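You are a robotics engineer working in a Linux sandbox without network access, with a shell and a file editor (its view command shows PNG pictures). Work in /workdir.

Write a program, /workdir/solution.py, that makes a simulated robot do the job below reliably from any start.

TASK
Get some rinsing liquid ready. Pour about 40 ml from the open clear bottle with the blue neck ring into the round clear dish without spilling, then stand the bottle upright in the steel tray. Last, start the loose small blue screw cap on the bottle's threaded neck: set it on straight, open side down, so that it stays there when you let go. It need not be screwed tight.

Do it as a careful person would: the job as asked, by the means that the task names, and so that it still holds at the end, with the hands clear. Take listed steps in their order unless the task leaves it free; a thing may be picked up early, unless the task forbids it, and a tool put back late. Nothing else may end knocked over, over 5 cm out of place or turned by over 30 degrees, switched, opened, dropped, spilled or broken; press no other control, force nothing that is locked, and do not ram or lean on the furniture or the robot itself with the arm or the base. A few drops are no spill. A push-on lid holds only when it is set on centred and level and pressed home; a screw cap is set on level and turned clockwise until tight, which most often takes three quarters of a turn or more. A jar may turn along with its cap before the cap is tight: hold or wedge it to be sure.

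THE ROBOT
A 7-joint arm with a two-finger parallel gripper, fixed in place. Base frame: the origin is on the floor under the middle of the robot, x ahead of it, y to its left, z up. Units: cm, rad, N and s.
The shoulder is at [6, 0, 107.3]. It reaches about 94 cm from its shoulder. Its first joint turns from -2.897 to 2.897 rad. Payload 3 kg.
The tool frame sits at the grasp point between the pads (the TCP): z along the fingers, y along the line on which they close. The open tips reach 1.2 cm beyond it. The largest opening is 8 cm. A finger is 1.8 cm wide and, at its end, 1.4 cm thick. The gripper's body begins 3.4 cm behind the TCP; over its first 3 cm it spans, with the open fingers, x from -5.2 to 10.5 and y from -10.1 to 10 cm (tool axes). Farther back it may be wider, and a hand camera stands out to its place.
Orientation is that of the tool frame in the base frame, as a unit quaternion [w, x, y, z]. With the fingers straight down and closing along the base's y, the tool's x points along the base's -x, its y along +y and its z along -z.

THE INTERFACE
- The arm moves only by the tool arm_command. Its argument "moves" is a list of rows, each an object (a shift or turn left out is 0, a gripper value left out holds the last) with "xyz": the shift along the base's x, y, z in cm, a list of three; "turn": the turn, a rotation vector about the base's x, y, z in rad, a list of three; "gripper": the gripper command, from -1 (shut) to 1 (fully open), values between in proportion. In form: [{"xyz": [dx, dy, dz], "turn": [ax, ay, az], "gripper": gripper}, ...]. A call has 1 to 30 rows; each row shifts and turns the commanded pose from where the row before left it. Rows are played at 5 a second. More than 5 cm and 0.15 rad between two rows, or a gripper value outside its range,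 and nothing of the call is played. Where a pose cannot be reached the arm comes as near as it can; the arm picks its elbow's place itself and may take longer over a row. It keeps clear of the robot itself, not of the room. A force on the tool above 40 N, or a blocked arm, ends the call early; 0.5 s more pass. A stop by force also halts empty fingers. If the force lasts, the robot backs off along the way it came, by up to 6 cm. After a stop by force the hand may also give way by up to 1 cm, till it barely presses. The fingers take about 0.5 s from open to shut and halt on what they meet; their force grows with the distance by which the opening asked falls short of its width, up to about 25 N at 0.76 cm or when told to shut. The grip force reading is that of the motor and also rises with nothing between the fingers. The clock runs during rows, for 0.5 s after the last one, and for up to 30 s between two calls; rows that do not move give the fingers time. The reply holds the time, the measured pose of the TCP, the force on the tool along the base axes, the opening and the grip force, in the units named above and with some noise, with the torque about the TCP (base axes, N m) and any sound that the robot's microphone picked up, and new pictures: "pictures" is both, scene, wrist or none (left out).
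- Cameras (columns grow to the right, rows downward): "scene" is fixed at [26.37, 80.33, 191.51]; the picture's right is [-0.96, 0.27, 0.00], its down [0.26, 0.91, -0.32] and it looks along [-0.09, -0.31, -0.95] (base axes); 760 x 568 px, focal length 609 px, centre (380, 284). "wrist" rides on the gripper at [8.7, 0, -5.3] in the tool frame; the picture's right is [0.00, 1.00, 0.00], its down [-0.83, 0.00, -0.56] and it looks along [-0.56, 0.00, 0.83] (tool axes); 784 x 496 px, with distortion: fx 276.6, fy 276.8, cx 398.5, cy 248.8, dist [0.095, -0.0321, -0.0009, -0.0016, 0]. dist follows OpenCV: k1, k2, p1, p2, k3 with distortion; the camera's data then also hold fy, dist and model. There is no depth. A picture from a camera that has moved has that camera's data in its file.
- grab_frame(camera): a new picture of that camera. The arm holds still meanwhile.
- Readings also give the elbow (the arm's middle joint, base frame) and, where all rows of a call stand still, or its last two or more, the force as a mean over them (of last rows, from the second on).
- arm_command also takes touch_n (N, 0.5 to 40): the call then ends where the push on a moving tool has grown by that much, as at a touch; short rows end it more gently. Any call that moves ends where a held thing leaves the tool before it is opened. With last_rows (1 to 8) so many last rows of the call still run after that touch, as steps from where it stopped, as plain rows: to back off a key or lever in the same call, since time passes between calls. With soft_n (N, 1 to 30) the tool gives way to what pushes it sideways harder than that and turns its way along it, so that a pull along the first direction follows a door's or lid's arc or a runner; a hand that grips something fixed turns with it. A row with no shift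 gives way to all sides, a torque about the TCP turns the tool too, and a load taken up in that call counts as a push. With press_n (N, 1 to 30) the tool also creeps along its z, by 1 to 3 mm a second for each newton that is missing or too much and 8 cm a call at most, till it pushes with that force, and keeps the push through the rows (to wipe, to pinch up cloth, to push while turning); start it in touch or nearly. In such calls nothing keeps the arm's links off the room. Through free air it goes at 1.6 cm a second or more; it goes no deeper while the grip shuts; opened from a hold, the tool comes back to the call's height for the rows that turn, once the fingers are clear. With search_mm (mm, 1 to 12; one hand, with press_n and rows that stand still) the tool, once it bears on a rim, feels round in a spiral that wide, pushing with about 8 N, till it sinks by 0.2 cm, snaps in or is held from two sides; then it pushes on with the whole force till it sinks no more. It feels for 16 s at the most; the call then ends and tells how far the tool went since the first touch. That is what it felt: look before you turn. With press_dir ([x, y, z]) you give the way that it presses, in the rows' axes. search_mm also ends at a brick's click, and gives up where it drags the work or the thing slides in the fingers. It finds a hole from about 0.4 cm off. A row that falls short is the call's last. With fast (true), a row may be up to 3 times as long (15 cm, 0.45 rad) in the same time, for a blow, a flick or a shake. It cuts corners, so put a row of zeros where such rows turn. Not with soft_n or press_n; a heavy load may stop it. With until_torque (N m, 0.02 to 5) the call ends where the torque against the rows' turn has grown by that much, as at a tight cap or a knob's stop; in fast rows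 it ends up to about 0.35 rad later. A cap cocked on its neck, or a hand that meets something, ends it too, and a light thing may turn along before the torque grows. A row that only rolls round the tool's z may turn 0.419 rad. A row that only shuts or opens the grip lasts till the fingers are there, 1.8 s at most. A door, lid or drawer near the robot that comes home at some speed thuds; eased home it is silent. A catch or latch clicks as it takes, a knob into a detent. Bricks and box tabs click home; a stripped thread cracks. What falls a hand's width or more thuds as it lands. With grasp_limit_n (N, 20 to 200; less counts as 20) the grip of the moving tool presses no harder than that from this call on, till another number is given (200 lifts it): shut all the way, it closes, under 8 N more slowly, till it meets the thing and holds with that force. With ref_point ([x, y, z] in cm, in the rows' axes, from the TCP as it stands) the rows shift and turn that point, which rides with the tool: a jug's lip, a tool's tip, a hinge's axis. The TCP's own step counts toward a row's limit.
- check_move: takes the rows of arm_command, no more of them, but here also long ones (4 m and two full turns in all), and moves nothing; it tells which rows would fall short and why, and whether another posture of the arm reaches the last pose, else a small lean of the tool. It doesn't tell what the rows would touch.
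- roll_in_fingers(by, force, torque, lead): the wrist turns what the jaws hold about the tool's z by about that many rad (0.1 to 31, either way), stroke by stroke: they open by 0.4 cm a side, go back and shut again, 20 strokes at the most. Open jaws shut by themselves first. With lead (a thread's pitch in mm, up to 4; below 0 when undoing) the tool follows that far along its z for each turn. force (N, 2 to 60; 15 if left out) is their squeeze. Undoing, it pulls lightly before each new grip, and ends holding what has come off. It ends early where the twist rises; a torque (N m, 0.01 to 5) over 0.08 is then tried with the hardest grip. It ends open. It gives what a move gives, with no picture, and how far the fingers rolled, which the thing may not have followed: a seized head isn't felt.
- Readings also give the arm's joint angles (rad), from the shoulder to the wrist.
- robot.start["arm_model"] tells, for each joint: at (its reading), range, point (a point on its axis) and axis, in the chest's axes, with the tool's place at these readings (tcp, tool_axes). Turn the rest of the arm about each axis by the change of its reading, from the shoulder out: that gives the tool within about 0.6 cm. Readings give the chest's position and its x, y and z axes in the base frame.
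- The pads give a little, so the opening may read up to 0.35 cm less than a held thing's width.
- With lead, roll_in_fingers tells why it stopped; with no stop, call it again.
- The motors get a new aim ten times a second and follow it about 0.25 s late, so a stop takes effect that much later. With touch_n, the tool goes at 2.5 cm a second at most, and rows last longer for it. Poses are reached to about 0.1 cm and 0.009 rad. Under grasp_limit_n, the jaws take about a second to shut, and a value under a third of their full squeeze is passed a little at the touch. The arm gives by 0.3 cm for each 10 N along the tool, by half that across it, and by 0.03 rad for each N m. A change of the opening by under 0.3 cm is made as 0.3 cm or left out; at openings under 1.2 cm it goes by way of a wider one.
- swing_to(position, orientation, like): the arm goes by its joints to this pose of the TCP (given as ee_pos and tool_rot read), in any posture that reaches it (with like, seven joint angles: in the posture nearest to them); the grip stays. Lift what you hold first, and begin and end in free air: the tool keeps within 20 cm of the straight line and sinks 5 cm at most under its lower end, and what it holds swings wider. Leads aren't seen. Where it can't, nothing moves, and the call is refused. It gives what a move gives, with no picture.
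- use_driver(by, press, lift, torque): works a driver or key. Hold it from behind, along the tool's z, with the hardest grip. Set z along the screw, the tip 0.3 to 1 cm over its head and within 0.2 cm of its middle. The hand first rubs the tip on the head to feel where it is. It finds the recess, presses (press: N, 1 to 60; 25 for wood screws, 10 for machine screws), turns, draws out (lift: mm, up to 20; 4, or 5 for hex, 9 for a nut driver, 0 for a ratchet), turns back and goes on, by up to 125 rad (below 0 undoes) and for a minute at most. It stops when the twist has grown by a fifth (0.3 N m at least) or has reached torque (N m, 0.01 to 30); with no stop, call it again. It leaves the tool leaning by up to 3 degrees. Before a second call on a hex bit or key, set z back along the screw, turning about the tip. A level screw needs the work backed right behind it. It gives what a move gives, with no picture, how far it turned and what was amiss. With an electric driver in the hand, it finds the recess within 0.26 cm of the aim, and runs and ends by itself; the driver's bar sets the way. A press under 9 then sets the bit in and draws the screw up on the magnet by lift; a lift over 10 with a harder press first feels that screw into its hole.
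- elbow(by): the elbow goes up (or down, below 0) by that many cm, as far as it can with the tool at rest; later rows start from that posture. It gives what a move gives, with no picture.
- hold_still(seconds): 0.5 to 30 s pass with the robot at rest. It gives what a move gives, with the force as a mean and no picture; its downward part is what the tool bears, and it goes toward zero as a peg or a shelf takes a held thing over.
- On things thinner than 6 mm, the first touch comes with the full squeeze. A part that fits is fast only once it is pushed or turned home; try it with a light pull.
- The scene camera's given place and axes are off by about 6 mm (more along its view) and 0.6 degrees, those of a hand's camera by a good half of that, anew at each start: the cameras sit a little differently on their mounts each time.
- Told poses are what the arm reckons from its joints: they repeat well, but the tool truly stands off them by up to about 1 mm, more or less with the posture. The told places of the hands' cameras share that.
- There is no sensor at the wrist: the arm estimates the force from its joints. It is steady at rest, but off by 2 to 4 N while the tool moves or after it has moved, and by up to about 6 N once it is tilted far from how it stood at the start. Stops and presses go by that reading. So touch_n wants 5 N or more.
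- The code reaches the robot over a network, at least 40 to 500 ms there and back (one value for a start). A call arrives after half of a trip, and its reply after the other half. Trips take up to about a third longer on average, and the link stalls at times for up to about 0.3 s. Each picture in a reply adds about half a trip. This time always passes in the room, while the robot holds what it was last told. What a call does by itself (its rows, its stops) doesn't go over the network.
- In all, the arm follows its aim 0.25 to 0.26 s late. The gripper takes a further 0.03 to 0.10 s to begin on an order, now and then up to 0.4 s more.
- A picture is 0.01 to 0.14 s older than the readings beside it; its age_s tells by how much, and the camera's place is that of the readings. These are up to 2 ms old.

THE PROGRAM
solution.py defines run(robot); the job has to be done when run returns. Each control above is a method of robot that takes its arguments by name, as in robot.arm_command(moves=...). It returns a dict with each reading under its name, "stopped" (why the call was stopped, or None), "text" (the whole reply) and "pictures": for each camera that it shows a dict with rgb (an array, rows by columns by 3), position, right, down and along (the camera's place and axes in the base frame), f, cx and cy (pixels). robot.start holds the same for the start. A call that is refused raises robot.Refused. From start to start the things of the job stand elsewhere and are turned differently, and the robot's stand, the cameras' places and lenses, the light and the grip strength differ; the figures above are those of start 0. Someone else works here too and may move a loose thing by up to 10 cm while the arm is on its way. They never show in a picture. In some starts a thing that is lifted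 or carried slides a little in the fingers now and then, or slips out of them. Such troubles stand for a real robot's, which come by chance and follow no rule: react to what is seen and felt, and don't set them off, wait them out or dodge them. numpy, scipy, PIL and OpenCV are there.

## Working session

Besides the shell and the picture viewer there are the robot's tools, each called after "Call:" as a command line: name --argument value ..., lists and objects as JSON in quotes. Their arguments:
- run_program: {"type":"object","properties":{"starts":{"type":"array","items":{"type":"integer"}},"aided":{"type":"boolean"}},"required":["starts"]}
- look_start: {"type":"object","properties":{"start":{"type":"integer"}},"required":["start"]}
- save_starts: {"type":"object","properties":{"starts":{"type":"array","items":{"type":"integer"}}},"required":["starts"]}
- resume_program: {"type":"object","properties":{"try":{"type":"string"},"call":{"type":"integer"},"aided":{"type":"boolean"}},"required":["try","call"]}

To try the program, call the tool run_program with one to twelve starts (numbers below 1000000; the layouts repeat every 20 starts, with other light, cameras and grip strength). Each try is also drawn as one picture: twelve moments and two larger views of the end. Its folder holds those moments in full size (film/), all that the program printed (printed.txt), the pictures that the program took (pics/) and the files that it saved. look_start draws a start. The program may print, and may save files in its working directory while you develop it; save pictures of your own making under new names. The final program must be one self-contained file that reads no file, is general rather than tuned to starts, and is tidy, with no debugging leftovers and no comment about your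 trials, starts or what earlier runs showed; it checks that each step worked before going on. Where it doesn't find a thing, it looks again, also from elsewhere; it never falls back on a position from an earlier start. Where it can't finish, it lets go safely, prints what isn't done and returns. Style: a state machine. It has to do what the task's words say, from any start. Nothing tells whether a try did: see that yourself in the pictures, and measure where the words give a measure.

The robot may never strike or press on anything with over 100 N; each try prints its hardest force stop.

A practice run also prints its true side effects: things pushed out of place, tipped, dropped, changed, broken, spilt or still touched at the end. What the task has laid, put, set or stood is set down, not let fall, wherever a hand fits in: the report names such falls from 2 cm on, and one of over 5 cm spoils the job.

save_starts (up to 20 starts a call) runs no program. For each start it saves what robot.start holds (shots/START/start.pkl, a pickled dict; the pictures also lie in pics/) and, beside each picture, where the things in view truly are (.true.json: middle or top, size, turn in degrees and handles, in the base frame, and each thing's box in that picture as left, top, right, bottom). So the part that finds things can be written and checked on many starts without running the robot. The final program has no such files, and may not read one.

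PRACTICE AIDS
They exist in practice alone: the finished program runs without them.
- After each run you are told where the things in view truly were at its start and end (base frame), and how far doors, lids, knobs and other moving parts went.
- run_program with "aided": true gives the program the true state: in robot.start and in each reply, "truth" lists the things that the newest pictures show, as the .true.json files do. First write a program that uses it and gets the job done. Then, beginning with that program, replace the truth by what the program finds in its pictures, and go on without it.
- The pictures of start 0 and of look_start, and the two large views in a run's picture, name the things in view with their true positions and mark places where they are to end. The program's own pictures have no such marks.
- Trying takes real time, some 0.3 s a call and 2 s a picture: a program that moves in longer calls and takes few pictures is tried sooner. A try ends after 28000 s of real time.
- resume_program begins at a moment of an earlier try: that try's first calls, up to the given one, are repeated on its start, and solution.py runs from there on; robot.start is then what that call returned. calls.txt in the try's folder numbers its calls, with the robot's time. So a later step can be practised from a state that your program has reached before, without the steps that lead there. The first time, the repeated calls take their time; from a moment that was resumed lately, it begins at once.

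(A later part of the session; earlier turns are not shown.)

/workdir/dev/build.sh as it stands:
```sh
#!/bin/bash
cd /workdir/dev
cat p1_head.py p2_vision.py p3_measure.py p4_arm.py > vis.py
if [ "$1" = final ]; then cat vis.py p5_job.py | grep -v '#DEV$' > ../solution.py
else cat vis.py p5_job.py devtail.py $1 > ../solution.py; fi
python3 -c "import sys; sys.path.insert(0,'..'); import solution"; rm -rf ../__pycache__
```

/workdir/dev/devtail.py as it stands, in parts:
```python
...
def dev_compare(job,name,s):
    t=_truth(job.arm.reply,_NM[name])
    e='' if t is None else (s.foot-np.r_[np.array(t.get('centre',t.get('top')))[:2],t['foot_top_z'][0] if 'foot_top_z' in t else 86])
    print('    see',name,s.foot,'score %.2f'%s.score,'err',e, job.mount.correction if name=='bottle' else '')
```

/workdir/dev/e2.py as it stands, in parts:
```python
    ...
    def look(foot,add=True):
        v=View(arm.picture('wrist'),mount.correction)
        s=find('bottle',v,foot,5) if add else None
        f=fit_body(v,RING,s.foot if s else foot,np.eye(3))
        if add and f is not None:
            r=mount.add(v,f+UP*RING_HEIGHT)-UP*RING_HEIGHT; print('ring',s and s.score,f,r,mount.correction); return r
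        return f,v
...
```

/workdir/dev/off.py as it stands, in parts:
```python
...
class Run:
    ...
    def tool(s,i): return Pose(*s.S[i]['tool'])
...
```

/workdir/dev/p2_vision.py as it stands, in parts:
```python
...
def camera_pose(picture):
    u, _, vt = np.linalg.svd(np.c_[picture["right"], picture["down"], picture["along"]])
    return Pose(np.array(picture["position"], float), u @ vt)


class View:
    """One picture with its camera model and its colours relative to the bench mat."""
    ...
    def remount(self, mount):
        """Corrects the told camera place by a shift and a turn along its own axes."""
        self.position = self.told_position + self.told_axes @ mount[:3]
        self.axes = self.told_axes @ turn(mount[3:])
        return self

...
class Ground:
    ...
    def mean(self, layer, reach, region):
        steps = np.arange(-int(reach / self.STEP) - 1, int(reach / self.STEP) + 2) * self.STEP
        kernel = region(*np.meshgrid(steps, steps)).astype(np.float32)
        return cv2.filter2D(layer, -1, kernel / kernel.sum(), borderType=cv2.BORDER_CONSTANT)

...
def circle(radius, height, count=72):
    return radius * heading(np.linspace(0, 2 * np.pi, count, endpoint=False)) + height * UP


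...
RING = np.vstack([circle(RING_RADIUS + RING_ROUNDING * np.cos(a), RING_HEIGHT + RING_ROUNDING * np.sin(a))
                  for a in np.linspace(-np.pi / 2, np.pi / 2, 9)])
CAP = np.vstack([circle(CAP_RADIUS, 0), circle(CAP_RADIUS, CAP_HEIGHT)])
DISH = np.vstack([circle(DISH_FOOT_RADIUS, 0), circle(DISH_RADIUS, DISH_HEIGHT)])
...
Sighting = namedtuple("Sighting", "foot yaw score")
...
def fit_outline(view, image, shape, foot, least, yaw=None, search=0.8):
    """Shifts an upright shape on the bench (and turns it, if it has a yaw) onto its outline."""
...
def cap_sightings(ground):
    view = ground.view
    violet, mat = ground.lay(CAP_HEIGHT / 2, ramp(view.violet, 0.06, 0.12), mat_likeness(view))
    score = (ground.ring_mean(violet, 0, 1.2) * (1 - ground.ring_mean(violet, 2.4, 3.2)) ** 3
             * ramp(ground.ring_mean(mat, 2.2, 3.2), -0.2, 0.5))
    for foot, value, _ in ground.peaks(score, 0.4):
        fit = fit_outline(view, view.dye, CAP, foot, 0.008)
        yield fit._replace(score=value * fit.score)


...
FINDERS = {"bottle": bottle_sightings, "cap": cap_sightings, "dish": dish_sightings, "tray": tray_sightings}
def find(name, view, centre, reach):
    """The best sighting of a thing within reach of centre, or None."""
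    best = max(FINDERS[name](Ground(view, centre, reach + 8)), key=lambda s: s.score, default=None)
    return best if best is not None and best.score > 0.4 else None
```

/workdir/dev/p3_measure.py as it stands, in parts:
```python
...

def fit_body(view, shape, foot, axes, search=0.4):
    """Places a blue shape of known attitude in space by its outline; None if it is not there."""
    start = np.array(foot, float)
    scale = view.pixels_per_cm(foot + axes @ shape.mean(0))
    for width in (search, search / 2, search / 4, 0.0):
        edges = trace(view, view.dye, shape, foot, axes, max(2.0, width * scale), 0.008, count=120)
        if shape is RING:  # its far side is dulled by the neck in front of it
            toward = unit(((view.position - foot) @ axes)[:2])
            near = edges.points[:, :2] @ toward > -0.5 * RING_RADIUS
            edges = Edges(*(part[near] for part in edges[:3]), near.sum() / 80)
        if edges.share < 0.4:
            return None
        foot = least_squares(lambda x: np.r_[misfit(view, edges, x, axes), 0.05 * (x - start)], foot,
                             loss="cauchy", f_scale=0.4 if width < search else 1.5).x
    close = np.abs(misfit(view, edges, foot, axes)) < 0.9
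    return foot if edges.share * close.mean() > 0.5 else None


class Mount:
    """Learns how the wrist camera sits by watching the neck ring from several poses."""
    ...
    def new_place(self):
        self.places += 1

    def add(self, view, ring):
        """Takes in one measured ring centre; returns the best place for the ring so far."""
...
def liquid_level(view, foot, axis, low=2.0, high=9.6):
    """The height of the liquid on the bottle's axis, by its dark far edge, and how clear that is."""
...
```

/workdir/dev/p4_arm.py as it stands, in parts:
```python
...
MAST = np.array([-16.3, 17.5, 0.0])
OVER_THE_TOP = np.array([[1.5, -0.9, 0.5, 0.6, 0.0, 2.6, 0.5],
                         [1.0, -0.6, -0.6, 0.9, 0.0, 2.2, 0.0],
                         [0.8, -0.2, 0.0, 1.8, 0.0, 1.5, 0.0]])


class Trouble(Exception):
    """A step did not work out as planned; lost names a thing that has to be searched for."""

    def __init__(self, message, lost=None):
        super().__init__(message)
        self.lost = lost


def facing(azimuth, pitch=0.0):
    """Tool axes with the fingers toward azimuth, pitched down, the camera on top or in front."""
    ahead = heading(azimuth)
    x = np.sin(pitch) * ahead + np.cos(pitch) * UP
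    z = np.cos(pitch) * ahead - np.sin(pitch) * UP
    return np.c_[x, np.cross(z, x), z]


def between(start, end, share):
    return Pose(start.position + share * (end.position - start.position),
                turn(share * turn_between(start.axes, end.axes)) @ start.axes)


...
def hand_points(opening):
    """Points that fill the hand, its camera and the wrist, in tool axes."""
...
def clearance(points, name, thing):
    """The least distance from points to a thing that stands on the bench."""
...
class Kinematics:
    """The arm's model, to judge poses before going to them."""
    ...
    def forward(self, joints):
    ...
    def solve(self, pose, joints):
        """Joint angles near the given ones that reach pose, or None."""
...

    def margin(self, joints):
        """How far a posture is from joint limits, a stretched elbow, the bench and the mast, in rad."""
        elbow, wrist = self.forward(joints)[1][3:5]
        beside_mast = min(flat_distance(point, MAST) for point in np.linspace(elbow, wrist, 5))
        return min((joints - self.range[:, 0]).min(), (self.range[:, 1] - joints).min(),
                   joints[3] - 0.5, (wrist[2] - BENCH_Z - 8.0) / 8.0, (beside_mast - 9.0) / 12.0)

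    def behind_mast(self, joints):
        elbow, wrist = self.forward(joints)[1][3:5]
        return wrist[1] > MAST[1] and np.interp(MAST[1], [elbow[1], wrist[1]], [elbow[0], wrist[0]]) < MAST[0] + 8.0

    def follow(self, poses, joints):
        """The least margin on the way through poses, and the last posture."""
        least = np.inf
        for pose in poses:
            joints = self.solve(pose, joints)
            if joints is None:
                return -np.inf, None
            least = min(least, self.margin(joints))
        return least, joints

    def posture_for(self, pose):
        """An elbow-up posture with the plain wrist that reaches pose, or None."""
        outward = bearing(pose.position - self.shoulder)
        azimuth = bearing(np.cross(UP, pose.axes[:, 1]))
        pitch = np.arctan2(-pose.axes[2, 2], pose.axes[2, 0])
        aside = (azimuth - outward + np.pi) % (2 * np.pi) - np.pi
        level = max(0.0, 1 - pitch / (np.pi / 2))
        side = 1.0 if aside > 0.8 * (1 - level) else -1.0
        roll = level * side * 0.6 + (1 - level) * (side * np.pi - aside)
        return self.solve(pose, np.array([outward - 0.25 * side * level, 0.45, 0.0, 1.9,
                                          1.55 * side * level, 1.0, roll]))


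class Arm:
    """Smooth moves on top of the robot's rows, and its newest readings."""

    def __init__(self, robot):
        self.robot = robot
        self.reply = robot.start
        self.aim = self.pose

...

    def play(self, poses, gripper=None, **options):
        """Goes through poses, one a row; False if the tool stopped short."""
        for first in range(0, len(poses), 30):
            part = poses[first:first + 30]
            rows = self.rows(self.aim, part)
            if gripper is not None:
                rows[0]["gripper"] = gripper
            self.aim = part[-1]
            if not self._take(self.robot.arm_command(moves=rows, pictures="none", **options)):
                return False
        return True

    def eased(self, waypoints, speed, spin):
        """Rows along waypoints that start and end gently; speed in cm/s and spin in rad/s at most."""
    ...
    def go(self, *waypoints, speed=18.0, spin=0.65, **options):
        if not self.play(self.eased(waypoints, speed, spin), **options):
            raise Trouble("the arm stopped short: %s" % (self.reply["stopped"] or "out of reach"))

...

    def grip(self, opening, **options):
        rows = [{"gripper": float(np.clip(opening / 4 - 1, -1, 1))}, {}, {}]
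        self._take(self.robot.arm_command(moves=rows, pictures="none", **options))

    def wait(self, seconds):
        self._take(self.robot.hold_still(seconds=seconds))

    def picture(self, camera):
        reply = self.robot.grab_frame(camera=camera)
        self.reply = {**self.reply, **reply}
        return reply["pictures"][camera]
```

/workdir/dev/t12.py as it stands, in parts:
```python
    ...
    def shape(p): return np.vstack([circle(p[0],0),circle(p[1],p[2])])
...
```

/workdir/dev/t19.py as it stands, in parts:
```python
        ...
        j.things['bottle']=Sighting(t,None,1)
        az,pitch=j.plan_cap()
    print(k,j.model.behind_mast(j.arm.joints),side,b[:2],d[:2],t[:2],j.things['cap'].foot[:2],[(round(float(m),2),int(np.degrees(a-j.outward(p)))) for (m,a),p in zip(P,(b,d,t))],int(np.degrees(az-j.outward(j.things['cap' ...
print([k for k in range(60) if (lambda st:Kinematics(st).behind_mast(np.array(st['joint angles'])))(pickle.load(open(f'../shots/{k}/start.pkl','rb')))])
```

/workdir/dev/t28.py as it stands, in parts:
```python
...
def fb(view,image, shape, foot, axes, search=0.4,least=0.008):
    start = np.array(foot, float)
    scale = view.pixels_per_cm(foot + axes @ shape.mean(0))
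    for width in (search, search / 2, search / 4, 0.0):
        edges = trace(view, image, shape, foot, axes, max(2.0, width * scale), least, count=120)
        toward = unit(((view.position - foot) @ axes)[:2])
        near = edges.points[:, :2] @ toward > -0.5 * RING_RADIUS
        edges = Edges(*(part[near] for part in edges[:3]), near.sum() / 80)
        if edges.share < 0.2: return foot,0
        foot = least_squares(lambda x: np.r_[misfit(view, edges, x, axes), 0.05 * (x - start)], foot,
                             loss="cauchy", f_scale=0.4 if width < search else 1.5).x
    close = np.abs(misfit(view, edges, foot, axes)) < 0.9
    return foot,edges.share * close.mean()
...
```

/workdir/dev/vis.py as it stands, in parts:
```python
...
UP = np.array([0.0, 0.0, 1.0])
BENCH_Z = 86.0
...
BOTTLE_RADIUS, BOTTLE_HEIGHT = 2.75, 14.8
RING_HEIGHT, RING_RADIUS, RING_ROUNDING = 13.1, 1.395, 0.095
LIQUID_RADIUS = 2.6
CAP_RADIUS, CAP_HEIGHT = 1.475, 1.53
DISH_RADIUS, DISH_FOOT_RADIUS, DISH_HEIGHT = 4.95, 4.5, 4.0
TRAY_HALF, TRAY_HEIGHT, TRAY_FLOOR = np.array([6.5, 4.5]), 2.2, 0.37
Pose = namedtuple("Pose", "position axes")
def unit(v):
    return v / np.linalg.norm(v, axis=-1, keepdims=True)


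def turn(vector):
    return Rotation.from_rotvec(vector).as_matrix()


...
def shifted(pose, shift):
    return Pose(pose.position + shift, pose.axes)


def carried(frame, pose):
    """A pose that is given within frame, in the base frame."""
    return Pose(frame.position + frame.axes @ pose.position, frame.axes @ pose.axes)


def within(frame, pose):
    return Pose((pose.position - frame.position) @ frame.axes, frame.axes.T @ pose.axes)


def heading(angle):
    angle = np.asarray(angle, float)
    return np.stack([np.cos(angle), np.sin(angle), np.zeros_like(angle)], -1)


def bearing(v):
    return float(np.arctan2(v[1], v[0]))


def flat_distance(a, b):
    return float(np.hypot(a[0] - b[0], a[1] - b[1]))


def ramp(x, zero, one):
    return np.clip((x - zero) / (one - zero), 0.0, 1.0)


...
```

```bash
cd /workdir/dev; python3 - <<'E'
import re
def sub(path, pairs):
    s=open(path).read()
    for a,b in pairs:
        assert s.count(a)==1,(path,a,s.count(a))
        s=s.replace(a,b)
    open(path,'w').write(s)

sub('p2_vision.py',[("fit_outline(view, view.dye, CAP, foot, 0.008)","fit_outline(view, view.violet, CAP, foot, 0.008)")])
sub('p3_measure.py',[("def fit_body(view, shape, foot, axes, search=0.4):","def fit_body(view, shape, foot, axes, search=0.4, least=0.008):"),
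 ("max(2.0, width * scale), 0.008, count=120)","max(2.0, width * scale), least, count=120)"),
 ("close.mean() > 0.5 else None","close.mean() > 0.45 else None")])
sub('p4_arm.py',[
('''    """A step did not work out as planned; lost names a thing that has to be searched for."""

    def __init__(self, message, lost=None):''','''    """A step did not work out as planned; lost names the things that have to be searched for."""

    def __init__(self, message, lost=()):'''),
('''                         [0.8, -0.2, 0.0, 1.8, 0.0, 1.5, 0.0]])
''','''                         [0.8, -0.2, 0.0, 1.8, 0.0, 1.5, 0.0]])
WRIST_RADIUS, WRIST_FORK = 6.0, 7.5
'''),
('''    def margin(self, joints):
        """How far a posture is from joint limits, a stretched elbow, the bench and the mast, in rad."""
        elbow, wrist = self.forward(joints)[1][3:5]
        beside_mast = min(flat_distance(point, MAST) for point in np.linspace(elbow, wrist, 5))
        return min((joints - self.range[:, 0]).min(), (self.range[:, 1] - joints).min(),
                   joints[3] - 0.5, (wrist[2] - BENCH_Z - 8.0) / 8.0, (beside_mast - 9.0) / 12.0)
''','''    def wrist_balls(self, joints):
        """The middles of two balls that wrap the wrist joint and the forearm's fork beside it."""
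        _, points, axes = self.forward(joints)
        return points[5] + np.outer([0.0, WRIST_FORK], axes[5])

    def margin(self, joints):
        """How far a posture is from joint limits, a stretched elbow, the bench and the mast, in rad."""
        elbow, wrist = self.forward(joints)[1][3:5]
        beside_mast = min(flat_distance(point, MAST) for point in np.linspace(elbow, wrist, 5))
        over_bench = self.wrist_balls(joints)[:, 2].min() - WRIST_RADIUS - BENCH_Z
        return min((joints - self.range[:, 0]).min(), (self.range[:, 1] - joints).min(),
                   joints[3] - 0.5, (over_bench - 0.5) / 8.0, (beside_mast - 9.0) / 12.0)
'''),
('''    def follow(self, poses, joints):
        """The least margin on the way through poses, and the last posture."""
        least = np.inf
        for pose in poses:
            joints = self.solve(pose, joints)
            if joints is None:
                return -np.inf, None
            least = min(least, self.margin(joints))
        return least, joints

''',''),
('''                                          1.55 * side * level, 1.0, roll]))
''','''                                          1.55 * side * level, 1.0, roll]))

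    def postures_along(self, poses):
        """The postures on the way through poses, or None if one is out of reach."""
        postures = [self.posture_for(poses[0])]
        for pose in poses[1:]:
            if postures[-1] is not None:
                postures.append(self.solve(pose, postures[-1]))
        return None if postures[-1] is None else postures
'''),
('''    def grip(self, opening, **options):
        rows = [{"gripper": float(np.clip(opening / 4 - 1, -1, 1))}, {}, {}]
''','''    def grip(self, *openings, **options):
        rows = [row for opening in openings for row in ({"gripper": gripper_value(opening)}, {}, {})]
'''),
('''    def wait(self, seconds):''','''    def let_go(self, opening):
        """Opens a little first, so that the pads come off the thing gently."""
        self.grip(self.opening + 0.6, opening)

    def wait(self, seconds):'''),
('''def between(start, end, share):''','''def gripper_value(opening):
    return float(np.clip(opening / 4 - 1, -1, 1))


def between(start, end, share):'''),
('''    def play(self, poses, gripper=None, **options):''','''    def play(self, poses, opening=None, **options):'''),
('''            if gripper is not None:
                rows[0]["gripper"] = gripper
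''','''            if opening is not None:
                rows[0]["gripper"] = gripper_value(opening)
'''),
])
E
cat > p5_job.py <<'E'
# ---------------------------------------------------------------- the job

POUR, STAND, CLOSE = "pour 40 ml into the dish", "stand the bottle in the tray", "start the cap on the neck"

WANTED_ML, SHORT_BY_ML = 40.0, 2.5
ML_PER_CM = np.pi * LIQUID_RADIUS ** 2
# Held at POUR_TILT, the bottle drains to POUR_LEVEL; each further rad lowers that by LEVEL_PER_RAD.
POUR_TILT, POUR_LEVEL, LEVEL_PER_RAD, DRAIN_SECONDS = np.radians(85.0), 5.79, 25.5, 6.0
PEEK_TILT = np.radians(60.0)

GRIP_HEIGHT, CARRY_HEIGHTS, SWING_HEIGHT = 8.0, (1.3, 2.1, 2.8, 4.6, 6.0), 30.0
CAP_GRIP_HEIGHT, CAP_CARRY_HEIGHT = 1.5, 24.0
OPEN, BOTTLE_SQUEEZE, CAP_OPENING = 8.0, 4.5, 4.8
REACH, MOVED_BY = 92.0, 12.0

BOTTLE_PROFILE = np.array([[2.75, 0, 0], [2.75, 0, 5.0], [2.75, 0, 7.5], [2.75, 0, 9.8],
                           [2.1, 0, 11.4], [1.5, 0, RING_HEIGHT], [1.2, 0, BOTTLE_HEIGHT]])
BOTTLE_FOOTPRINT = np.vstack([circle(1.5, 0, 8), circle(BOTTLE_RADIUS + 1.0, 0, 16)])
CAP_TRIES = 0.15 * np.array([[0, 0], [1, 0], [-1, 0], [0, 1], [0, -1], [2, 0], [-2, 0],
                             [1, 1], [-1, -1], [1, -1], [-1, 1]])

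# How a thing in the fingers is watched: its outline, its radius at the pads, how far and for how faint
# an edge to look, and the least shifts across and along the line of sight that count as a slide.
Watch = namedtuple("Watch", "shape radius search least across along")
WATCHES = {"bottle": Watch(RING, BOTTLE_RADIUS, 0.7, 0.008, 0.065, 0.14),
           "cap": Watch(CAP, CAP_RADIUS, 0.4, 0.004, 0.06, 0.25)}


def holding(held, foot, azimuth, tilt=0.0):
    """The tool pose that puts a thing's foot at foot, tipped toward azimuth; held is its pose in the tool."""
    axes = turn(UP * azimuth) @ turn([0.0, tilt, 0.0]) @ held.axes.T
    return Pose(foot - axes @ held.position, axes)


def plain_hold(height, pitch):
    """The pose in the tool of a thing gripped squarely at height, the fingers pitched down."""
    axes = facing(0.0, pitch).T
    return Pose(axes @ (-height * UP), axes)


SIDE_HOLD = plain_hold(GRIP_HEIGHT, 0.0)


def entry(foot, azimuth):
    """The hand's way in to a standing bottle, from behind and above."""
    grip = holding(SIDE_HOLD, foot, azimuth)
    return [shifted(grip, up * UP - back * heading(azimuth))
            for back, up in ((9.0, 5.0), (4.5, 1.0), (0.0, 0.0))]


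def overlook(foot, azimuth, height=SWING_HEIGHT, back=7.0):
    """A tool pose from which the wrist camera looks down at a place on the bench."""
    return Pose(foot + height * UP - back * heading(azimuth), facing(azimuth, 0.95))


def pouring(held, dish, azimuth, tilt, hover=CARRY_HEIGHTS[0]):
    """The tool pose on the way from upright beside the dish, hover above the bench, to the lip over it."""
    profile = BOTTLE_PROFILE @ (turn(UP * azimuth) @ turn([0.0, tilt, 0.0])).T
    share = ramp(tilt, 0.0, PEEK_TILT)
    foot = dish - (10.0 - 9.0 * share) * heading(azimuth) - profile[-1]
    foot[2] = dish[2] + hover + share * (DISH_HEIGHT + 1.2 - hover) - profile[:, 2].min()
    return holding(held, foot, azimuth, tilt)


def tilt_for(level):
    """The tilt at which the bottle drains to level."""
    return POUR_TILT + (POUR_LEVEL - level) / LEVEL_PER_RAD


class Job:
    """The state machine: each state does one step, checks it and names the next state."""

    VISITS = 20

    def __init__(self, robot):
        self.robot = robot
        self.arm = Arm(robot)
        self.model = Kinematics(robot.start)
        self.camera = within(self.arm.pose, camera_pose(robot.start["pictures"]["wrist"]))
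        self.mount = Mount()
        self.bench = np.r_[self.model.shoulder[:2], BENCH_Z]
        self.things, self.missing, self.views = {}, set(FINDERS), []
        self.side, self.azimuth, self.pitch, self.neck_azimuth = -1.0, 0.0, np.pi / 2, 0.0
        self.carrying = self.held = self.held_as_seen = self.taken_from = None
        self.slid, self.hover = False, CARRY_HEIGHTS[0]
        self.full_level = self.level = self.tilt_bias = None
        self.done = {POUR: False, STAND: False, CLOSE: False}

    def run(self):
        state, visits = self.survey, Counter()
        while state is not None and visits[self.give_up] < 3:
            if visits[state] >= self.VISITS:
                state = self.give_up
            visits[state] += 1
            print("%.0f s: %s" % (self.arm.reply["time_s"], state.__name__))
            self.robot.tag = state.__name__  #DEV
            self.robot.job = self  #DEV
            try:
                state = state()
            except (Trouble, self.robot.Refused) as trouble:
                print("  trouble:", trouble)
                self.missing.update(getattr(trouble, "lost", ()))
                state = self.give_up if visits[self.give_up] else self.recover
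        for step, done in self.done.items():
            print(("done: " if done else "NOT done: ") + step)

    # ------------------------------------------------------------ looking

    def wrist_view(self):
        """A picture whose camera is placed by the tool's pose, so that eye and hand agree."""
        return View(self.arm.picture("wrist"), self.mount.correction, carried(self.arm.pose, self.camera))

    def look_for_missing(self, view, centre, reach):
        for name in sorted(self.missing):
            sighting = find(name, view, centre, reach)
            if sighting:
                self.things[name] = sighting
                self.missing.remove(name)
                dev_compare(self, name, sighting)  #DEV
        return not self.missing

    def refine(self, view, *names):
        """Updates the things that a wrist picture shows well; returns their names."""
        seen = []
        for name in names:
            known = self.things[name].foot
            sighting = find(name, view, np.r_[known[:2], self.bench[2]], MOVED_BY)
            if sighting and sighting.score > 0.55 and np.linalg.norm(sighting.foot - view.position) < 60:
                self.things[name] = sighting
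                seen.append(name)
                dev_compare(self, name, sighting)  #DEV
        return seen

    def glance(self):
        """Checks in the scene picture whether someone has moved what stands on the bench."""
        view = View(self.arm.picture("scene"))
        for name in ("dish", "tray", "cap"):
            known = self.things[name].foot
            sighting = find(name, view, known, MOVED_BY)
            print("    glance", name, sighting and (round(flat_distance(sighting.foot, known), 2), round(sighting.score, 2)))  #DEV
            if sighting and sighting.score > 0.6 and flat_distance(sighting.foot, known) > 2.5:
                print("  the %s has been moved" % name)
                self.things[name] = sighting

    def sight_ring(self, view, tolerance=1.5):
        """Measures where the standing bottle is; False if it has gone from where it stood."""
        known = self.things["bottle"].foot
        foot = fit_body(view, RING, known, np.eye(3))
        if foot is None or flat_distance(foot, known) > tolerance:
            sighting = find("bottle", view, known, MOVED_BY)
            if sighting is None:
                raise Trouble("the bottle is not in view", lost=["bottle"])
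            foot = fit_body(view, RING, sighting.foot, np.eye(3))
            if foot is None or flat_distance(foot, known) > tolerance:
                self.things["bottle"] = sighting
                self.mount.new_place()
                return False
        foot = self.mount.add(view, foot + RING_HEIGHT * UP) - RING_HEIGHT * UP
        view.remount(self.mount.correction)
        self.things["bottle"] = Sighting(foot, None, 1.0)
        dev_compare(self, "bottle", self.things["bottle"])  #DEV
        return True

    def held_pose(self):
        return carried(self.arm.pose, self.held)

    def bottle_tilt(self):
        return float(np.arccos(min(self.held_pose().axes[2, 2], 1.0)))

    def landed(self):
        return self.held_pose().position[2] < self.bench[2] + 0.7

    def grips(self):
        return abs(self.arm.opening + 0.05 - 2 * WATCHES[self.carrying].radius) < 0.4

    def follow(self, view):
        """Keeps up with the thing in the fingers; True if it has slid since the last look."""
        watch, thing = WATCHES[self.carrying], self.held_pose()
        guesses = (thing.position - step * 1.5 * watch.search * thing.axes[:, 2] for step in range(3))
        fits = (fit_body(view, watch.shape, guess, thing.axes, watch.search, watch.least) for guess in guesses)
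        foot = next((fit for fit in fits if fit is not None), None)
        if foot is None or not self.grips():
            raise Trouble("the %s is not in the fingers as it was" % self.carrying)
        seen = (foot + thing.axes @ watch.shape.mean(0) - view.position) @ view.axes
        if self.held_as_seen is None:
            self.held_as_seen = seen
        shift = seen - self.held_as_seen
        print("    %s in hand" % self.carrying, (foot - self.arm.pose.position) @ self.arm.pose.axes, "held", self.held.position, "across %.3f along %.3f" % (np.linalg.norm(np.cross(shift, unit(seen))), shift @ unit(seen)), self.arm.opening, self.arm.reply["gripper_force"], self.arm.reply["time_s"])  #DEV
        if np.linalg.norm(np.cross(shift, unit(seen))) < watch.across and abs(shift @ unit(seen)) < watch.along:
            return False
        print("  the %s has slid by %.2f cm" % (self.carrying, np.linalg.norm(shift)))
        self.held = shifted(self.held, view.axes @ shift @ self.arm.pose.axes)
        self.held_as_seen, self.slid = seen, True
        return True

    def read_level(self, view, bottle):
        """The liquid's level, which is never above the last one read nor far below it."""
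        span = (3.0, 9.7) if self.level is None else (self.level - 2.4, self.level + 0.4)
        level, clearness = liquid_level(view, bottle.position, bottle.axes[:, 2], *span)
        print("    level %.2f clear %.2f" % (level, clearness))  #DEV
        return level, clearness

    def bottle_in_tray(self):
        tray = self.things["tray"]
        offset = (self.things["bottle"].foot - tray.foot) @ turn(UP * tray.yaw)
        print("    in tray at", offset)  #DEV
        return bool((np.abs(offset[:2]) < TRAY_HALF - BOTTLE_RADIUS - 0.2).all())

    # ------------------------------------------------------------ planning

    def poured(self):
        return (self.full_level - self.level) * ML_PER_CM

    def next_dose(self):
        """The ml to aim at: short of the rest for as long as the bottle's tilt in this grip is unsure."""
        rest = WANTED_ML - self.poured()
        if self.slid:
            return rest - 20.0
        return max(0.75 * rest, SHORT_BY_ML) if self.tilt_bias is None else rest

    def outward(self, point):
        return bearing(point - self.model.shoulder)

    def gap(self, points, names):
        return min(clearance(points, name, self.things[name]) for name in names)

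    def room(self, poses, opening, names):
        """The least gap between the hand at poses and the named things."""
        return self.gap(np.vstack([pose.position + hand_points(opening) @ pose.axes.T for pose in poses]), names)

    def ease(self, poses):
        """The arm's least margin along poses, less where the wrist comes near dish or tray."""
        postures = self.model.postures_along(poses)
        if postures is None:
            return -np.inf
        balls = np.vstack([self.model.wrist_balls(joints) for joints in postures])
        return min(*map(self.model.margin, postures), (self.gap(balls, ("dish", "tray")) - WRIST_RADIUS) / 3)

    def best_azimuth(self, point, side, poses_for, obstacles=()):
        """Of the ways to face point from one side, the one with most margin and room: (merit, azimuth)."""
        choices = []
        for aside in np.radians(np.arange(15, 101, 7)):
            azimuth = self.outward(point) + side * aside
            poses = poses_for(azimuth)
            merit = min(self.ease(poses), 0.5)
            if obstacles:
                merit = min(merit, (self.room(poses, OPEN, obstacles) - 0.3) / 1.5)
            choices.append((merit - 0.05 * abs(aside - 0.95), azimuth))
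        return max(choices)

    def plan_grip(self, side, foot):
        return self.best_azimuth(foot, side, lambda azimuth: entry(foot, azimuth), ("dish", "tray"))

    def plan_pour(self, side):
        dish, tilts = self.things["dish"].foot, np.radians([0, 20, 40, 60, 75, 90])
        return self.best_azimuth(dish, side, lambda azimuth: [pouring(SIDE_HOLD, dish, azimuth, t) for t in tilts])

    def plan_side(self):
        """From which side the hand comes at the bottle, for all that is still to do with it."""
        def merit(side):
            plans = [self.plan_grip(side, self.things["bottle"].foot), self.plan_grip(side, self.place_in_tray())]
            if not self.done[POUR]:
                plans.append(self.plan_pour(side))
            print("    side", side, [round(float(p[0]), 2) for p in plans])  #DEV
            return min(plans)[0] - 0.1 * side
        return max((-1.0, 1.0), key=merit)

    def carry_height(self, feet, azimuths):
        """The least height at which bottle, hand and wrist clear everything on the way through feet."""
        names = ("dish", "tray", "cap")
        for height in CARRY_HEIGHTS:
            poses = [holding(self.held, foot + height * UP, azimuth) for foot, azimuth in zip(feet, azimuths)]
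            footprints = np.vstack([foot + height * UP + BOTTLE_FOOTPRINT for foot in feet])
            if min(self.gap(footprints, names), self.room(poses, OPEN, names)) > 0.5 and self.ease(poses) > 0:
                break
        return height

    def place_in_tray(self):
        """The tray's middle, or a little along it if that leaves the hand more room at the cap."""
        tray, cap = self.things["tray"], self.things["cap"]
        places = [tray.foot + along * heading(tray.yaw) + TRAY_FLOOR * UP for along in (0, -0.8, 0.8, -1.6, 1.6)]
        return max(places, key=lambda place: min(flat_distance(place, cap.foot), 11.0))

    def plan_cap(self):
        """The azimuth and pitch at which the hand takes the cap with most room."""
        cap, choices = self.things["cap"].foot, []
        for pitch in np.radians([90, 75, 100, 62]):
            held = plain_hold(CAP_GRIP_HEIGHT, pitch)
            for aside in np.radians(np.arange(-285, 16, 15)):
                azimuth = self.outward(cap) + aside
                poses = [holding(held, cap + up * UP, azimuth) for up in (0.0, 3.0, 7.0, 11.0, CAP_CARRY_HEIGHT)]
                room = self.room(poses, CAP_OPENING, ("bottle", "dish", "tray"))
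                if room > 0.2:
                    merit = min(self.ease([poses[0], poses[-1]]), room / 4, 0.5)
                    choices.append((merit - 0.02 * abs(aside + 1.3) - 0.5 * abs(pitch - np.pi / 2), azimuth, pitch))
            if choices and max(choices)[0] > 0.2:
                break
        if not choices or max(choices)[0] < -0.3:
            raise Trouble("there is no room to take the cap")
        print("    cap plan", np.array(max(choices)))  #DEV
        return max(choices)[1:]

    def over_neck(self, azimuth, gap):
        """The tool pose that has the cap, be it held yet or not, gap above the bottle's lip."""
        held = self.held if self.carrying else plain_hold(CAP_GRIP_HEIGHT, self.pitch)
        return holding(held, self.things["bottle"].foot + (BOTTLE_HEIGHT + gap) * UP, azimuth)

    # ------------------------------------------------------------ moving

    def rise(self, height):
        lift = self.bench[2] + height - self.arm.aim.position[2]
        if lift > 0.1:
            self.arm.go(shifted(self.arm.aim, lift * UP))

    def swing(self, pose):
        joints = self.model.posture_for(pose)
        if joints is None:
            raise Trouble("a pose is out of reach")
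        start = self.arm.joints
        parts = int(np.abs(joints - start).max() / 2.2) + 1
        for share in np.arange(1, parts) / parts:
            midway = start + share * (joints - start)
            self.arm.swing(self.model.forward(midway)[0], midway)
        self.arm.swing(pose, joints)

    def take(self, name, foot):
        """Notes that the fingers have shut on a thing that stands at foot."""
        self.carrying, self.taken_from = name, foot
        self.held = within(self.arm.pose, Pose(foot, turn(UP * self.azimuth)))
        self.held_as_seen, self.slid, self.tilt_bias = None, False, None

    def carry(self, place, azimuth):
        """Takes the upright bottle to above place, low over the bench, and watches it on the way."""
        start = self.held_pose().position
        steps = 4 * (int(flat_distance(start, place) / 10) + 1)
        feet = np.linspace([*start[:2], self.bench[2]], [*place[:2], self.bench[2]], steps + 1)
        azimuths = self.azimuth + np.linspace(0, (azimuth - self.azimuth + np.pi) % (2 * np.pi) - np.pi, steps + 1)
        for first in range(0, steps, 4):
            self.hover = self.carry_height(feet[first:first + 5], azimuths[first:first + 5])
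            for step in (first, first + 4):
                foot, self.azimuth = feet[step] + self.hover * UP, azimuths[step]
                if step > first or abs(foot[2] - self.held_pose().position[2]) > 0.4:
                    self.arm.go(holding(self.held, foot, self.azimuth), speed=9.0, spin=0.4)
                    self.follow(self.wrist_view())
                    if self.landed() or np.linalg.norm(self.held.position - SIDE_HOLD.position) > 2.0:
                        raise Trouble("the bottle has slipped down in the fingers")

    def tip(self, start, end, spin):
        tilts = np.linspace(start, end, int(abs(end - start) / 0.15) + 2)[1:]
        self.arm.go(*(pouring(self.held, self.things["dish"].foot, self.azimuth, t, self.hover) for t in tilts),
                    speed=12.0, spin=spin)

    def drain(self, tilt):
        """Holds the bottle at tilt for a set time, or till it slides; rights it and returns the tilt held."""
        self.tip(PEEK_TILT, tilt - 0.02, 0.35)
        self.tip(tilt - 0.02, 2 * tilt - 0.02 - self.bottle_tilt(), 0.35)
        end = self.arm.reply["time_s"] + DRAIN_SECONDS
        while not self.follow(self.wrist_view()) and self.arm.reply["time_s"] < end - 0.6:
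            self.arm.wait(0.6)
        held_at = self.bottle_tilt()
        self.tip(tilt, 0.0, 0.5)
        return held_at

    def lower(self, place):
        """Sinks the held thing till it bears on something; returns how far above place that is."""
        target = holding(self.held, place - 0.9 * UP, self.azimuth)
        for touch in (6.0, 9.0, 12.0):
            self.arm.play(self.arm.eased([target], 1.5, 0.3), touch_n=touch)
            above = self.held_pose().position[2] - place[2]
            print("    lowered to", self.held_pose().position - place, touch)  #DEV
            if above < 0.15:
                break
        return above

    def release_bottle(self):
        """Opens the fingers and backs out the way they came."""
        foot = self.held_pose().position
        self.arm.let_go(OPEN)
        self.carrying = None
        self.things["bottle"] = Sighting(np.r_[foot[:2], min(foot[2], self.bench[2] + TRAY_FLOOR)], None, 1.0)
        self.mount.new_place()
        back = -heading(self.azimuth)
        self.arm.go(shifted(self.arm.aim, 4.5 * back + 1.0 * UP), speed=5.0)
        if self.level: self.dev_level()  #DEV
        self.arm.go(shifted(self.arm.aim, 4.5 * back + 4.0 * UP), shifted(self.arm.aim, 4.5 * back + 11.0 * UP))

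    def dev_level(self):  #DEV
        view = self.wrist_view()  #DEV
        foot = fit_body(view, RING, self.things["bottle"].foot, np.eye(3), 0.8)  #DEV
        if foot is not None: print("    STANDING poured %.1f" % ((self.full_level - self.read_level(view, Pose(foot, np.eye(3)))[0]) * ML_PER_CM))  #DEV
  #DEV
    def free_hand(self):
        """Puts what the hand holds back where it was taken from; failing that, down where it is."""
        place, self.taken_from = self.taken_from, None
        if self.carrying == "bottle":
            if self.grips():
                if self.bottle_tilt() > 0.1:
                    self.tip(self.bottle_tilt(), 0.0, 0.5)
                if place is None or self.landed():
                    place = np.r_[self.held_pose().position[:2], self.bench[2]]
                else:
                    self.carry(place, self.plan_grip(self.side, place)[1])
                self.lower(place)
            self.release_bottle()
        elif self.carrying == "cap":
            if self.grips() and place is not None:
                self.azimuth = self.plan_cap()[0]
                self.rise(CAP_CARRY_HEIGHT)
                self.swing(holding(self.held, place + CAP_CARRY_HEIGHT * UP, self.azimuth))
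                self.arm.go(holding(self.held, place + 1.0 * UP, self.azimuth))
                self.lower(place)
            self.arm.let_go(CAP_OPENING)
            self.carrying = None
        self.rise(CAP_CARRY_HEIGHT)

    # ------------------------------------------------------------ states

    def survey(self):
        """Finds the things in the scene picture."""
        if self.model.behind_mast(self.arm.joints):
            return self.leave_mast
        if not self.missing or self.look_for_missing(View(self.arm.picture("scene")), self.bench, REACH):
            return self.view_tray
        return self.search

    def leave_mast(self):
        """Frees a forearm that lies behind the robot's mast: backs round it, then comes over the top."""
        start = self.arm.pose
        for angle in np.radians([100, 125, 150, 175, 200, 215]):
            if angle > bearing(start.position - MAST) % (2 * np.pi):
                point = MAST + 27.0 * heading(angle) + (BENCH_Z + 34.0) * UP
                self.arm.go(Pose(point, turn(UP * (self.outward(point) - self.outward(start.position))) @ start.axes))
        for joints in OVER_THE_TOP:
            self.arm.swing(self.model.forward(joints)[0], joints)
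        return self.survey

    def search(self):
        """Looks for missing things from several places, which also takes the arm out of the scene's way."""
        known = [self.outward(thing.foot) for thing in self.things.values()]
        middle = np.mean(known) if known else self.outward(self.arm.pose.position)
        self.rise(SWING_HEIGHT)
        for azimuth in middle + np.array([0.0, 0.45, 0.9, -0.45, -0.9]):
            self.swing(overlook(self.bench + 55.0 * heading(azimuth), azimuth - 0.3))
            if (self.look_for_missing(self.wrist_view(), self.bench + 60.0 * heading(azimuth), 30.0)
                    or self.look_for_missing(View(self.arm.picture("scene")), self.bench, REACH)):
                return self.view_tray
        print("  not found:", ", ".join(sorted(self.missing)))
        return self.give_up

    def view_tray(self):
        """Looks at the tray from above, and whether the bottle stands in it once the pouring is done."""
        tray = self.things["tray"].foot
        self.rise(SWING_HEIGHT)
        self.swing(overlook(tray, self.outward(tray) - 0.9))
        self.views = [self.wrist_view()]
        self.refine(self.views[0], "tray", "cap")
        self.done[STAND] = self.done[POUR] and bool(self.refine(self.views[0], "bottle")) and self.bottle_in_tray()
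        return self.view_neck if self.done[STAND] else self.view_bottle

    def view_bottle(self):
        """Looks at the bottle from above, from two directions, which also calibrates the camera."""
        self.side = self.plan_side()
        foot = self.things["bottle"].foot
        azimuths = [a for a in self.outward(foot) + self.side * np.radians(np.arange(10, 111, 10))
                    if self.ease([overlook(foot, a), overlook(foot, a, 18.0, 2.0)]) > 0.25]
        if not azimuths:
            raise Trouble("the bottle is out of reach", lost=["bottle"])
        self.rise(SWING_HEIGHT)
        self.arm.grip(OPEN, grasp_limit_n=200)
        self.swing(overlook(foot, azimuths[-1]))
        self.views.append(self.wrist_view())
        if not self.refine(self.views[-1], "bottle"):
            raise Trouble("the bottle is not in view", lost=["bottle"])
        self.mount.new_place()
        if flat_distance(self.things["bottle"].foot, foot) > 4.0 or not self.sight_ring(self.views[-1]):
            return self.view_bottle
        for azimuth in (azimuths[-1], azimuths[0]):
            self.arm.go(overlook(self.things["bottle"].foot, azimuth, 18.0, 2.0))
            self.views.append(self.wrist_view())
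            if not self.sight_ring(self.views[-1]):
                return self.view_bottle
        for view in self.views:
            self.refine(view.remount(self.mount.correction), "dish", "tray", "cap")
        return self.grasp_bottle

    def grasp_bottle(self):
        """Comes at the bottle from the side, reads its level on the way and grips it."""
        merit, self.azimuth = self.plan_grip(self.side, self.things["bottle"].foot)
        if merit < 0:
            raise Trouble("there is no room to take the bottle")
        levels = []
        for stage in range(3):
            pose = entry(self.things["bottle"].foot, self.azimuth)[stage]
            if stage == 0:
                self.arm.go(shifted(pose, 7.0 * UP), pose)
            else:
                self.arm.go(pose, speed=9.0)
            view = self.wrist_view()
            if not self.sight_ring(view):
                self.arm.go(shifted(self.arm.aim, 12.0 * UP - 4.0 * heading(self.azimuth)))
                return self.view_bottle
            levels.append(self.read_level(view, Pose(self.things["bottle"].foot, np.eye(3)))[0])
        foot = self.things["bottle"].foot
        if self.full_level is None:
            self.bench[2] = foot[2]
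        for view in self.views:
            self.refine(view.remount(self.mount.correction), "dish", "tray", "cap")
        self.views = []
        self.arm.go(shifted(self.arm.aim, foot + GRIP_HEIGHT * UP - self.arm.pose.position))
        self.arm.grip(BOTTLE_SQUEEZE)
        self.take("bottle", foot)
        view = self.wrist_view()
        self.follow(view)
        levels.append(self.read_level(view, self.held_pose())[0])
        self.level = float(np.median(levels[1:]))
        if self.full_level is None:
            self.full_level = self.level
        return self.judge_amount

    def judge_amount(self):
        """Works out from the level how much has been poured."""
        print("  %.1f ml poured so far" % self.poured())
        self.done[POUR] = self.done[POUR] or self.poured() > WANTED_ML - SHORT_BY_ML
        self.glance()
        return self.stand_bottle if self.done[POUR] else self.pour

    def pour(self):
        """One dose: tips the bottle till it drains to a set level, rights it and reads the level."""
        merit, azimuth = self.plan_pour(self.side)
        if merit < 0:
            raise Trouble("the dish is out of reach", lost=["dish"])
        place = carried(pouring(self.held, self.things["dish"].foot, azimuth, 0.0), self.held).position
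        if flat_distance(place, self.held_pose().position) > 1.0 or self.landed():
            self.carry(place, azimuth)
        if self.next_dose() < SHORT_BY_ML:
            return self.regrip

        self.tip(0.0, PEEK_TILT, 0.5)
        view = self.wrist_view()
        self.follow(view)
        if self.next_dose() < SHORT_BY_ML:
            return self.regrip
        dish = fit_outline(view, np.minimum(view.grey, 0.6), DISH, self.things["dish"].foot, 0.02, search=1.0)
        dev_compare(self, "dish", dish)  #DEV
        if dish.score < 0.45:
            self.tip(PEEK_TILT, 0.0, 0.5)
            if not self.refine(view, "dish"):
                raise Trouble("the dish is not under the lip", lost=["dish"])
            return self.pour
        self.things["dish"] = dish

        tilt = self.drain(tilt_for(self.level - self.next_dose() / ML_PER_CM) + (self.tilt_bias or 0.0))
        self.arm.wait(1.0)
        view = self.wrist_view()
        self.follow(view)
        level, clearness = self.read_level(view, self.held_pose())
        if self.slid or clearness < 0.4:
            return self.regrip
        print("    DOSE tilt %.2f from %.2f got %.2f bias %.2f" % (np.degrees(tilt), self.level, level, np.degrees(tilt - tilt_for(level))))  #DEV
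        self.level, self.tilt_bias = level, tilt - tilt_for(level)
        return self.judge_amount

    def regrip(self):
        """Stands the bottle down, where it rights itself and its level can be read anew."""
        self.free_hand()
        return self.view_bottle

    def stand_bottle(self):
        place = self.place_in_tray()
        merit, azimuth = self.plan_grip(self.side, place)
        if merit < 0:
            raise Trouble("there is no room at the tray", lost=["tray"])
        self.carry(place, azimuth)
        if abs(self.lower(place)) > 0.6:
            self.follow(self.wrist_view())
            if not self.landed():
                raise Trouble("the bottle does not meet the tray's floor", lost=["tray"])
        self.release_bottle()
        return self.view_tray

    def view_neck(self):
        """Turns the hand about the neck, which shows the neck's axis free of camera errors."""
        cap_azimuth, self.pitch = self.plan_cap()
        turns = (0.0, 0.7, 1.4)
        starts = sorted(self.outward(self.things["bottle"].foot) + np.radians(np.arange(-270, -84, 15)),
                        key=lambda a: abs((a + turns[-1] - cap_azimuth + np.pi) % (2 * np.pi) - np.pi))
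        start = next((a for a in starts
                      if self.ease([self.over_neck(a, 8.0)] + [self.over_neck(a + t, 1.0) for t in turns]) > 0.2), None)
        if start is None:
            raise Trouble("the bottle's neck is out of reach")
        self.swing(self.over_neck(start, 8.0))
        self.mount.new_place()
        if not self.sight_ring(self.wrist_view()):
            return self.view_tray
        for self.neck_azimuth in start + np.array(turns):
            self.arm.go(self.over_neck(self.neck_azimuth, 1.0))
            if not self.sight_ring(self.wrist_view()):
                return self.view_tray
        return self.view_cap

    def view_cap(self):
        self.azimuth, self.pitch = self.plan_cap()
        before = self.things["cap"].foot
        self.rise(CAP_CARRY_HEIGHT)
        self.swing(holding(plain_hold(CAP_GRIP_HEIGHT, self.pitch), before + CAP_CARRY_HEIGHT * UP, self.azimuth))
        if not self.refine(self.wrist_view(), "cap"):
            raise Trouble("the cap is not in view", lost=["cap"])
        return self.view_cap if flat_distance(before, self.things["cap"].foot) > 1.0 else self.grasp_cap

    def grasp_cap(self):
        held, foot = plain_hold(CAP_GRIP_HEIGHT, self.pitch), self.things["cap"].foot
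        for up, speed in ((8.0, 16.0), (2.5, 8.0), (0.0, 5.0)):
            self.arm.go(holding(held, foot + up * UP, self.azimuth), speed=speed, opening=CAP_OPENING)
            view = self.wrist_view()
            cap = fit_outline(view, view.violet, CAP, foot, 0.008)
            dev_compare(self, "cap", cap)  #DEV
            if cap.score < 0.6:
                return self.view_cap
            foot = cap.foot
        self.arm.grip(0.0, grasp_limit_n=20)
        self.take("cap", foot)
        self.held.position[1] = 0.0
        self.follow(self.wrist_view())
        return self.bring_cap

    def bring_cap(self):
        """Carries the cap to just above the neck and checks that both are where they should be."""
        self.azimuth = self.neck_azimuth
        self.rise(CAP_CARRY_HEIGHT)
        self.swing(self.over_neck(self.azimuth, 8.0))
        self.arm.go(self.over_neck(self.azimuth, 1.0))
        view = self.wrist_view()
        self.follow(view)
        if not self.sight_ring(view, 0.35):
            raise Trouble("the bottle has been moved")
        return self.set_cap

    def set_cap(self):
        """Dips the cap onto the neck, a little aside if it bears on the rim, and gives it a short turn."""
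        for aside in CAP_TRIES:
            top = self.things["bottle"].foot + BOTTLE_HEIGHT * UP + turn(UP * self.azimuth)[:, :2] @ aside
            above = holding(self.held, top + 0.35 * UP, self.azimuth)
            self.arm.go(above, speed=4.0)
            self.arm.go(shifted(self.arm.aim, above.position - self.arm.pose.position))
            self.arm.go(shifted(self.arm.aim, -0.9 * UP), speed=1.5)
            self.follow(self.wrist_view())
            print("    try", aside, self.held_pose().position - top, self.arm.reply["ft_force"])  #DEV
            if self.held_pose().position[2] < top[2] - 0.4:
                break
            self.arm.go(shifted(self.arm.aim, 1.0 * UP), speed=4.0)
        else:
            raise Trouble("the cap does not go onto the neck")
        self.arm.go(shifted(self.arm.aim, -0.7 * UP), speed=1.5)
        print("    pressed", self.held_pose().position - top, self.arm.reply["ft_force"])  #DEV
        twist = turn(-1.0 * UP)
        self.arm.go(Pose(top + twist @ (self.arm.aim.position - top), twist @ self.arm.aim.axes), spin=0.5)
        self.azimuth -= 1.0
        print("    turned", self.held_pose().position - top, self.arm.reply["ft_force"], self.arm.reply["wrist_torque"])  #DEV
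        self.arm.go(shifted(self.arm.aim, (self.arm.pose.position[2] - self.arm.aim.position[2]) * UP))
        self.arm.let_go(CAP_OPENING + 1.0)
        self.carrying = None
        self.arm.go(shifted(self.arm.aim, 3.0 * UP), speed=6.0)
        return self.check_cap

    def check_cap(self):
        """Looks whether the cap has stayed on the neck; takes it again if it sits too high or askew."""
        seat = self.things["bottle"].foot + (BOTTLE_HEIGHT - 1.0) * UP
        foot = fit_body(self.wrist_view(), CAP, seat, np.eye(3))
        print("    cap on neck", foot if foot is None else foot - seat)  #DEV
        if foot is None:
            raise Trouble("the cap is not on the neck", lost=["cap"])
        if np.linalg.norm(foot - seat) > 0.55:
            self.things["cap"] = Sighting(foot, None, 1.0)
            return self.grasp_cap
        self.done[CLOSE] = True
        self.rise(SWING_HEIGHT)
        return None

    def recover(self):
        self.free_hand()
        return self.survey

    def give_up(self):
        self.free_hand()
        return None


def run(robot):
    Job(robot).run()
E
./build.sh; python3 - <<'E'
s=open('t19.py').read()
s=s.replace("        az,pitch=j.plan_cap()\n","        az,pitch=j.plan_cap()\n        fk=[round(min(j.model.wrist_balls(q)[:,2].min() for q in j.model.postures_along(entry(p,a)))-92,1) for (m,a),p in ((P[0],b),(P[2],t))]\n").replace("int(np.degrees(pitch)))","int(np.degrees(pitch)),fk)")
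open('t19.py','w').write(s)
E
python3 t19.py
```

```text
0 True -1.0 [27.78 78.73] [45.61 67.98] [-0.12 66.49] [13.39 65.89] [(0.48, -36), (0.5, -57), (0.41, -29)] -75 90 [np.float64(5.3), np.float64(8.6)]
1 False -1.0 [43.54 50.86] [55.11 60.86] [13.72 65.41] [11.83 54.86] [(0.5, -57), (0.5, -57), (0.44, -57)] -150 90 [np.float64(5.9), np.float64(5.8)]
2 False -1.0 [22.05 57.72] [35.74 57.51] [15.19 69.97] [ 7.61 60.13] [(0.5, -57), (0.5, -57), (0.44, -57)] -75 90 [np.float64(6.3), np.float64(5.0)]
3 False -1.0 [65.41 19.15] [74.47  8.75] [32.17 43.41] [47.29 30.81] [(0.5, -57), (0.5, -57), (0.44, -57)] -75 90 [np.float64(6.0), np.float64(7.7)]
4 True -1.0 [16.75 71.63] [38.05 70.33] [ 1.08 69.79] [ 7.83 61.38] [(0.32, -29), (0.5, -57), (0.42, -29)] -150 90 [np.float64(7.8), np.float64(8.3)]
5 False -1.0 [24.21 74.74] [52.48 68.09] [ 1.31 66.12] [11.89 61.1 ] [(0.49, -43), (0.5, -50), (0.42, -29)] -75 90 [np.float64(5.2), np.float64(8.6)]
6 False -1.0 [57.17 26.15] [82.85 13.71] [38.83 52.57] [46.59 37.51] [(0.5, -57), (0.5, -57), (0.44, -57)] -75 90 [np.float64(6.7), np.float64(6.4)]
7 False -1.0 [26.15 53.64] [31.69 70.15] [11.64 70.83] [13.14 59.92] [(0.5, -57), (0.5, -57), (0.44, -57)] -135 90 [np.float64(6.7), np.float64(5.0)]
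8 False -1.0 [28.26 56.97] [51.81 50.67] [ 9.35 59.59] [17.38 54.87] [(0.5, -57), (0.5, -57), (0.43, -36)] -75 90 [np.float64(6.2), np.float64(8.4)]
9 False 1.0 [78.9 16.4] [64.78 25.78] [40.92 54.46] [47.58 37.96] [(0.5, 57), (0.48, 78), (0.49, 64)] -75 90 [np.float64(8.7), np.float64(9.6)]
10 False -1.0 [29.54 48.29] [54.58 61.56] [ 4.06 61.24] [17.14 54.91] [(0.5, -57), (0.5, -57), (0.43, -29)] -75 90 [np.float64(7.1), np.float64(8.9)]
11 False 1.0 [41.9  58.54] [25.29 60.68] [ 0.44 68.67] [11.96 64.65] [(0.5, 57), (0.48, 78), (0.47, 92)] -59 90 [np.float64(9.3), np.float64(8.0)]
12 False -1.0 [26.4 71.7] [60.63 64.88] [ 0.96 68.33] [11.62 60.66] [(0.5, -50), (0.44, -29), (0.43, -29)] -75 90 [np.float64(4.8), np.float64(8.5)]
13 False -1.0 [21.14 59.75] [50.65 61.52] [ 7.99 66.63] [ 5.58 54.91] [(0.5, -57), (0.5, -57), (0.43, -36)] -45 90 [np.float64(6.1), np.float64(7.8)]
14 False -1.0 [58.43 15.79] [73.59 -0.63] [38.42 46.95] [48.4  29.36] [(0.5, -57), (0.5, -57), (0.44, -57)] -75 90 [np.float64(7.0), np.float64(7.0)]
15 False -1.0 [17.19 60.36] [53.86 63.49] [ 4.41 71.33] [ 6.27 59.42] [(0.5, -57), (0.5, -50), (0.43, -36)] -30 90 [np.float64(6.2), np.float64(7.3)]
16 False -1.0 [26.75 65.01] [53.9  71.16] [ 0.26 51.6 ] [12.5  55.69] [(0.5, -57), (0.38, -22), (0.09, -22)] -75 90 [np.float64(5.1), np.float64(9.9)]
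17 False -1.0 [22.44 72.89] [51.34 56.14] [ 3.06 62.59] [12.49 60.15] [(0.5, -50), (0.5, -57), (0.42, -29)] -90 90 [np.float64(4.8), np.float64(8.9)]
18 False -1.0 [28.48 50.59] [47.85 67.21] [ 4.06 63.  ] [11.73 55.17] [(0.5, -57), (0.5, -50), (0.42, -29)] -90 90 [np.float64(6.9), np.float64(8.8)]
19 False -1.0 [55.12 16.03] [75.22  2.06] [29.15 45.87] [43.89 34.65] [(0.5, -57), (0.5, -57), (0.44, -57)] -75 90 [np.float64(7.3), np.float64(7.7)]
[0, 4, 35]
```

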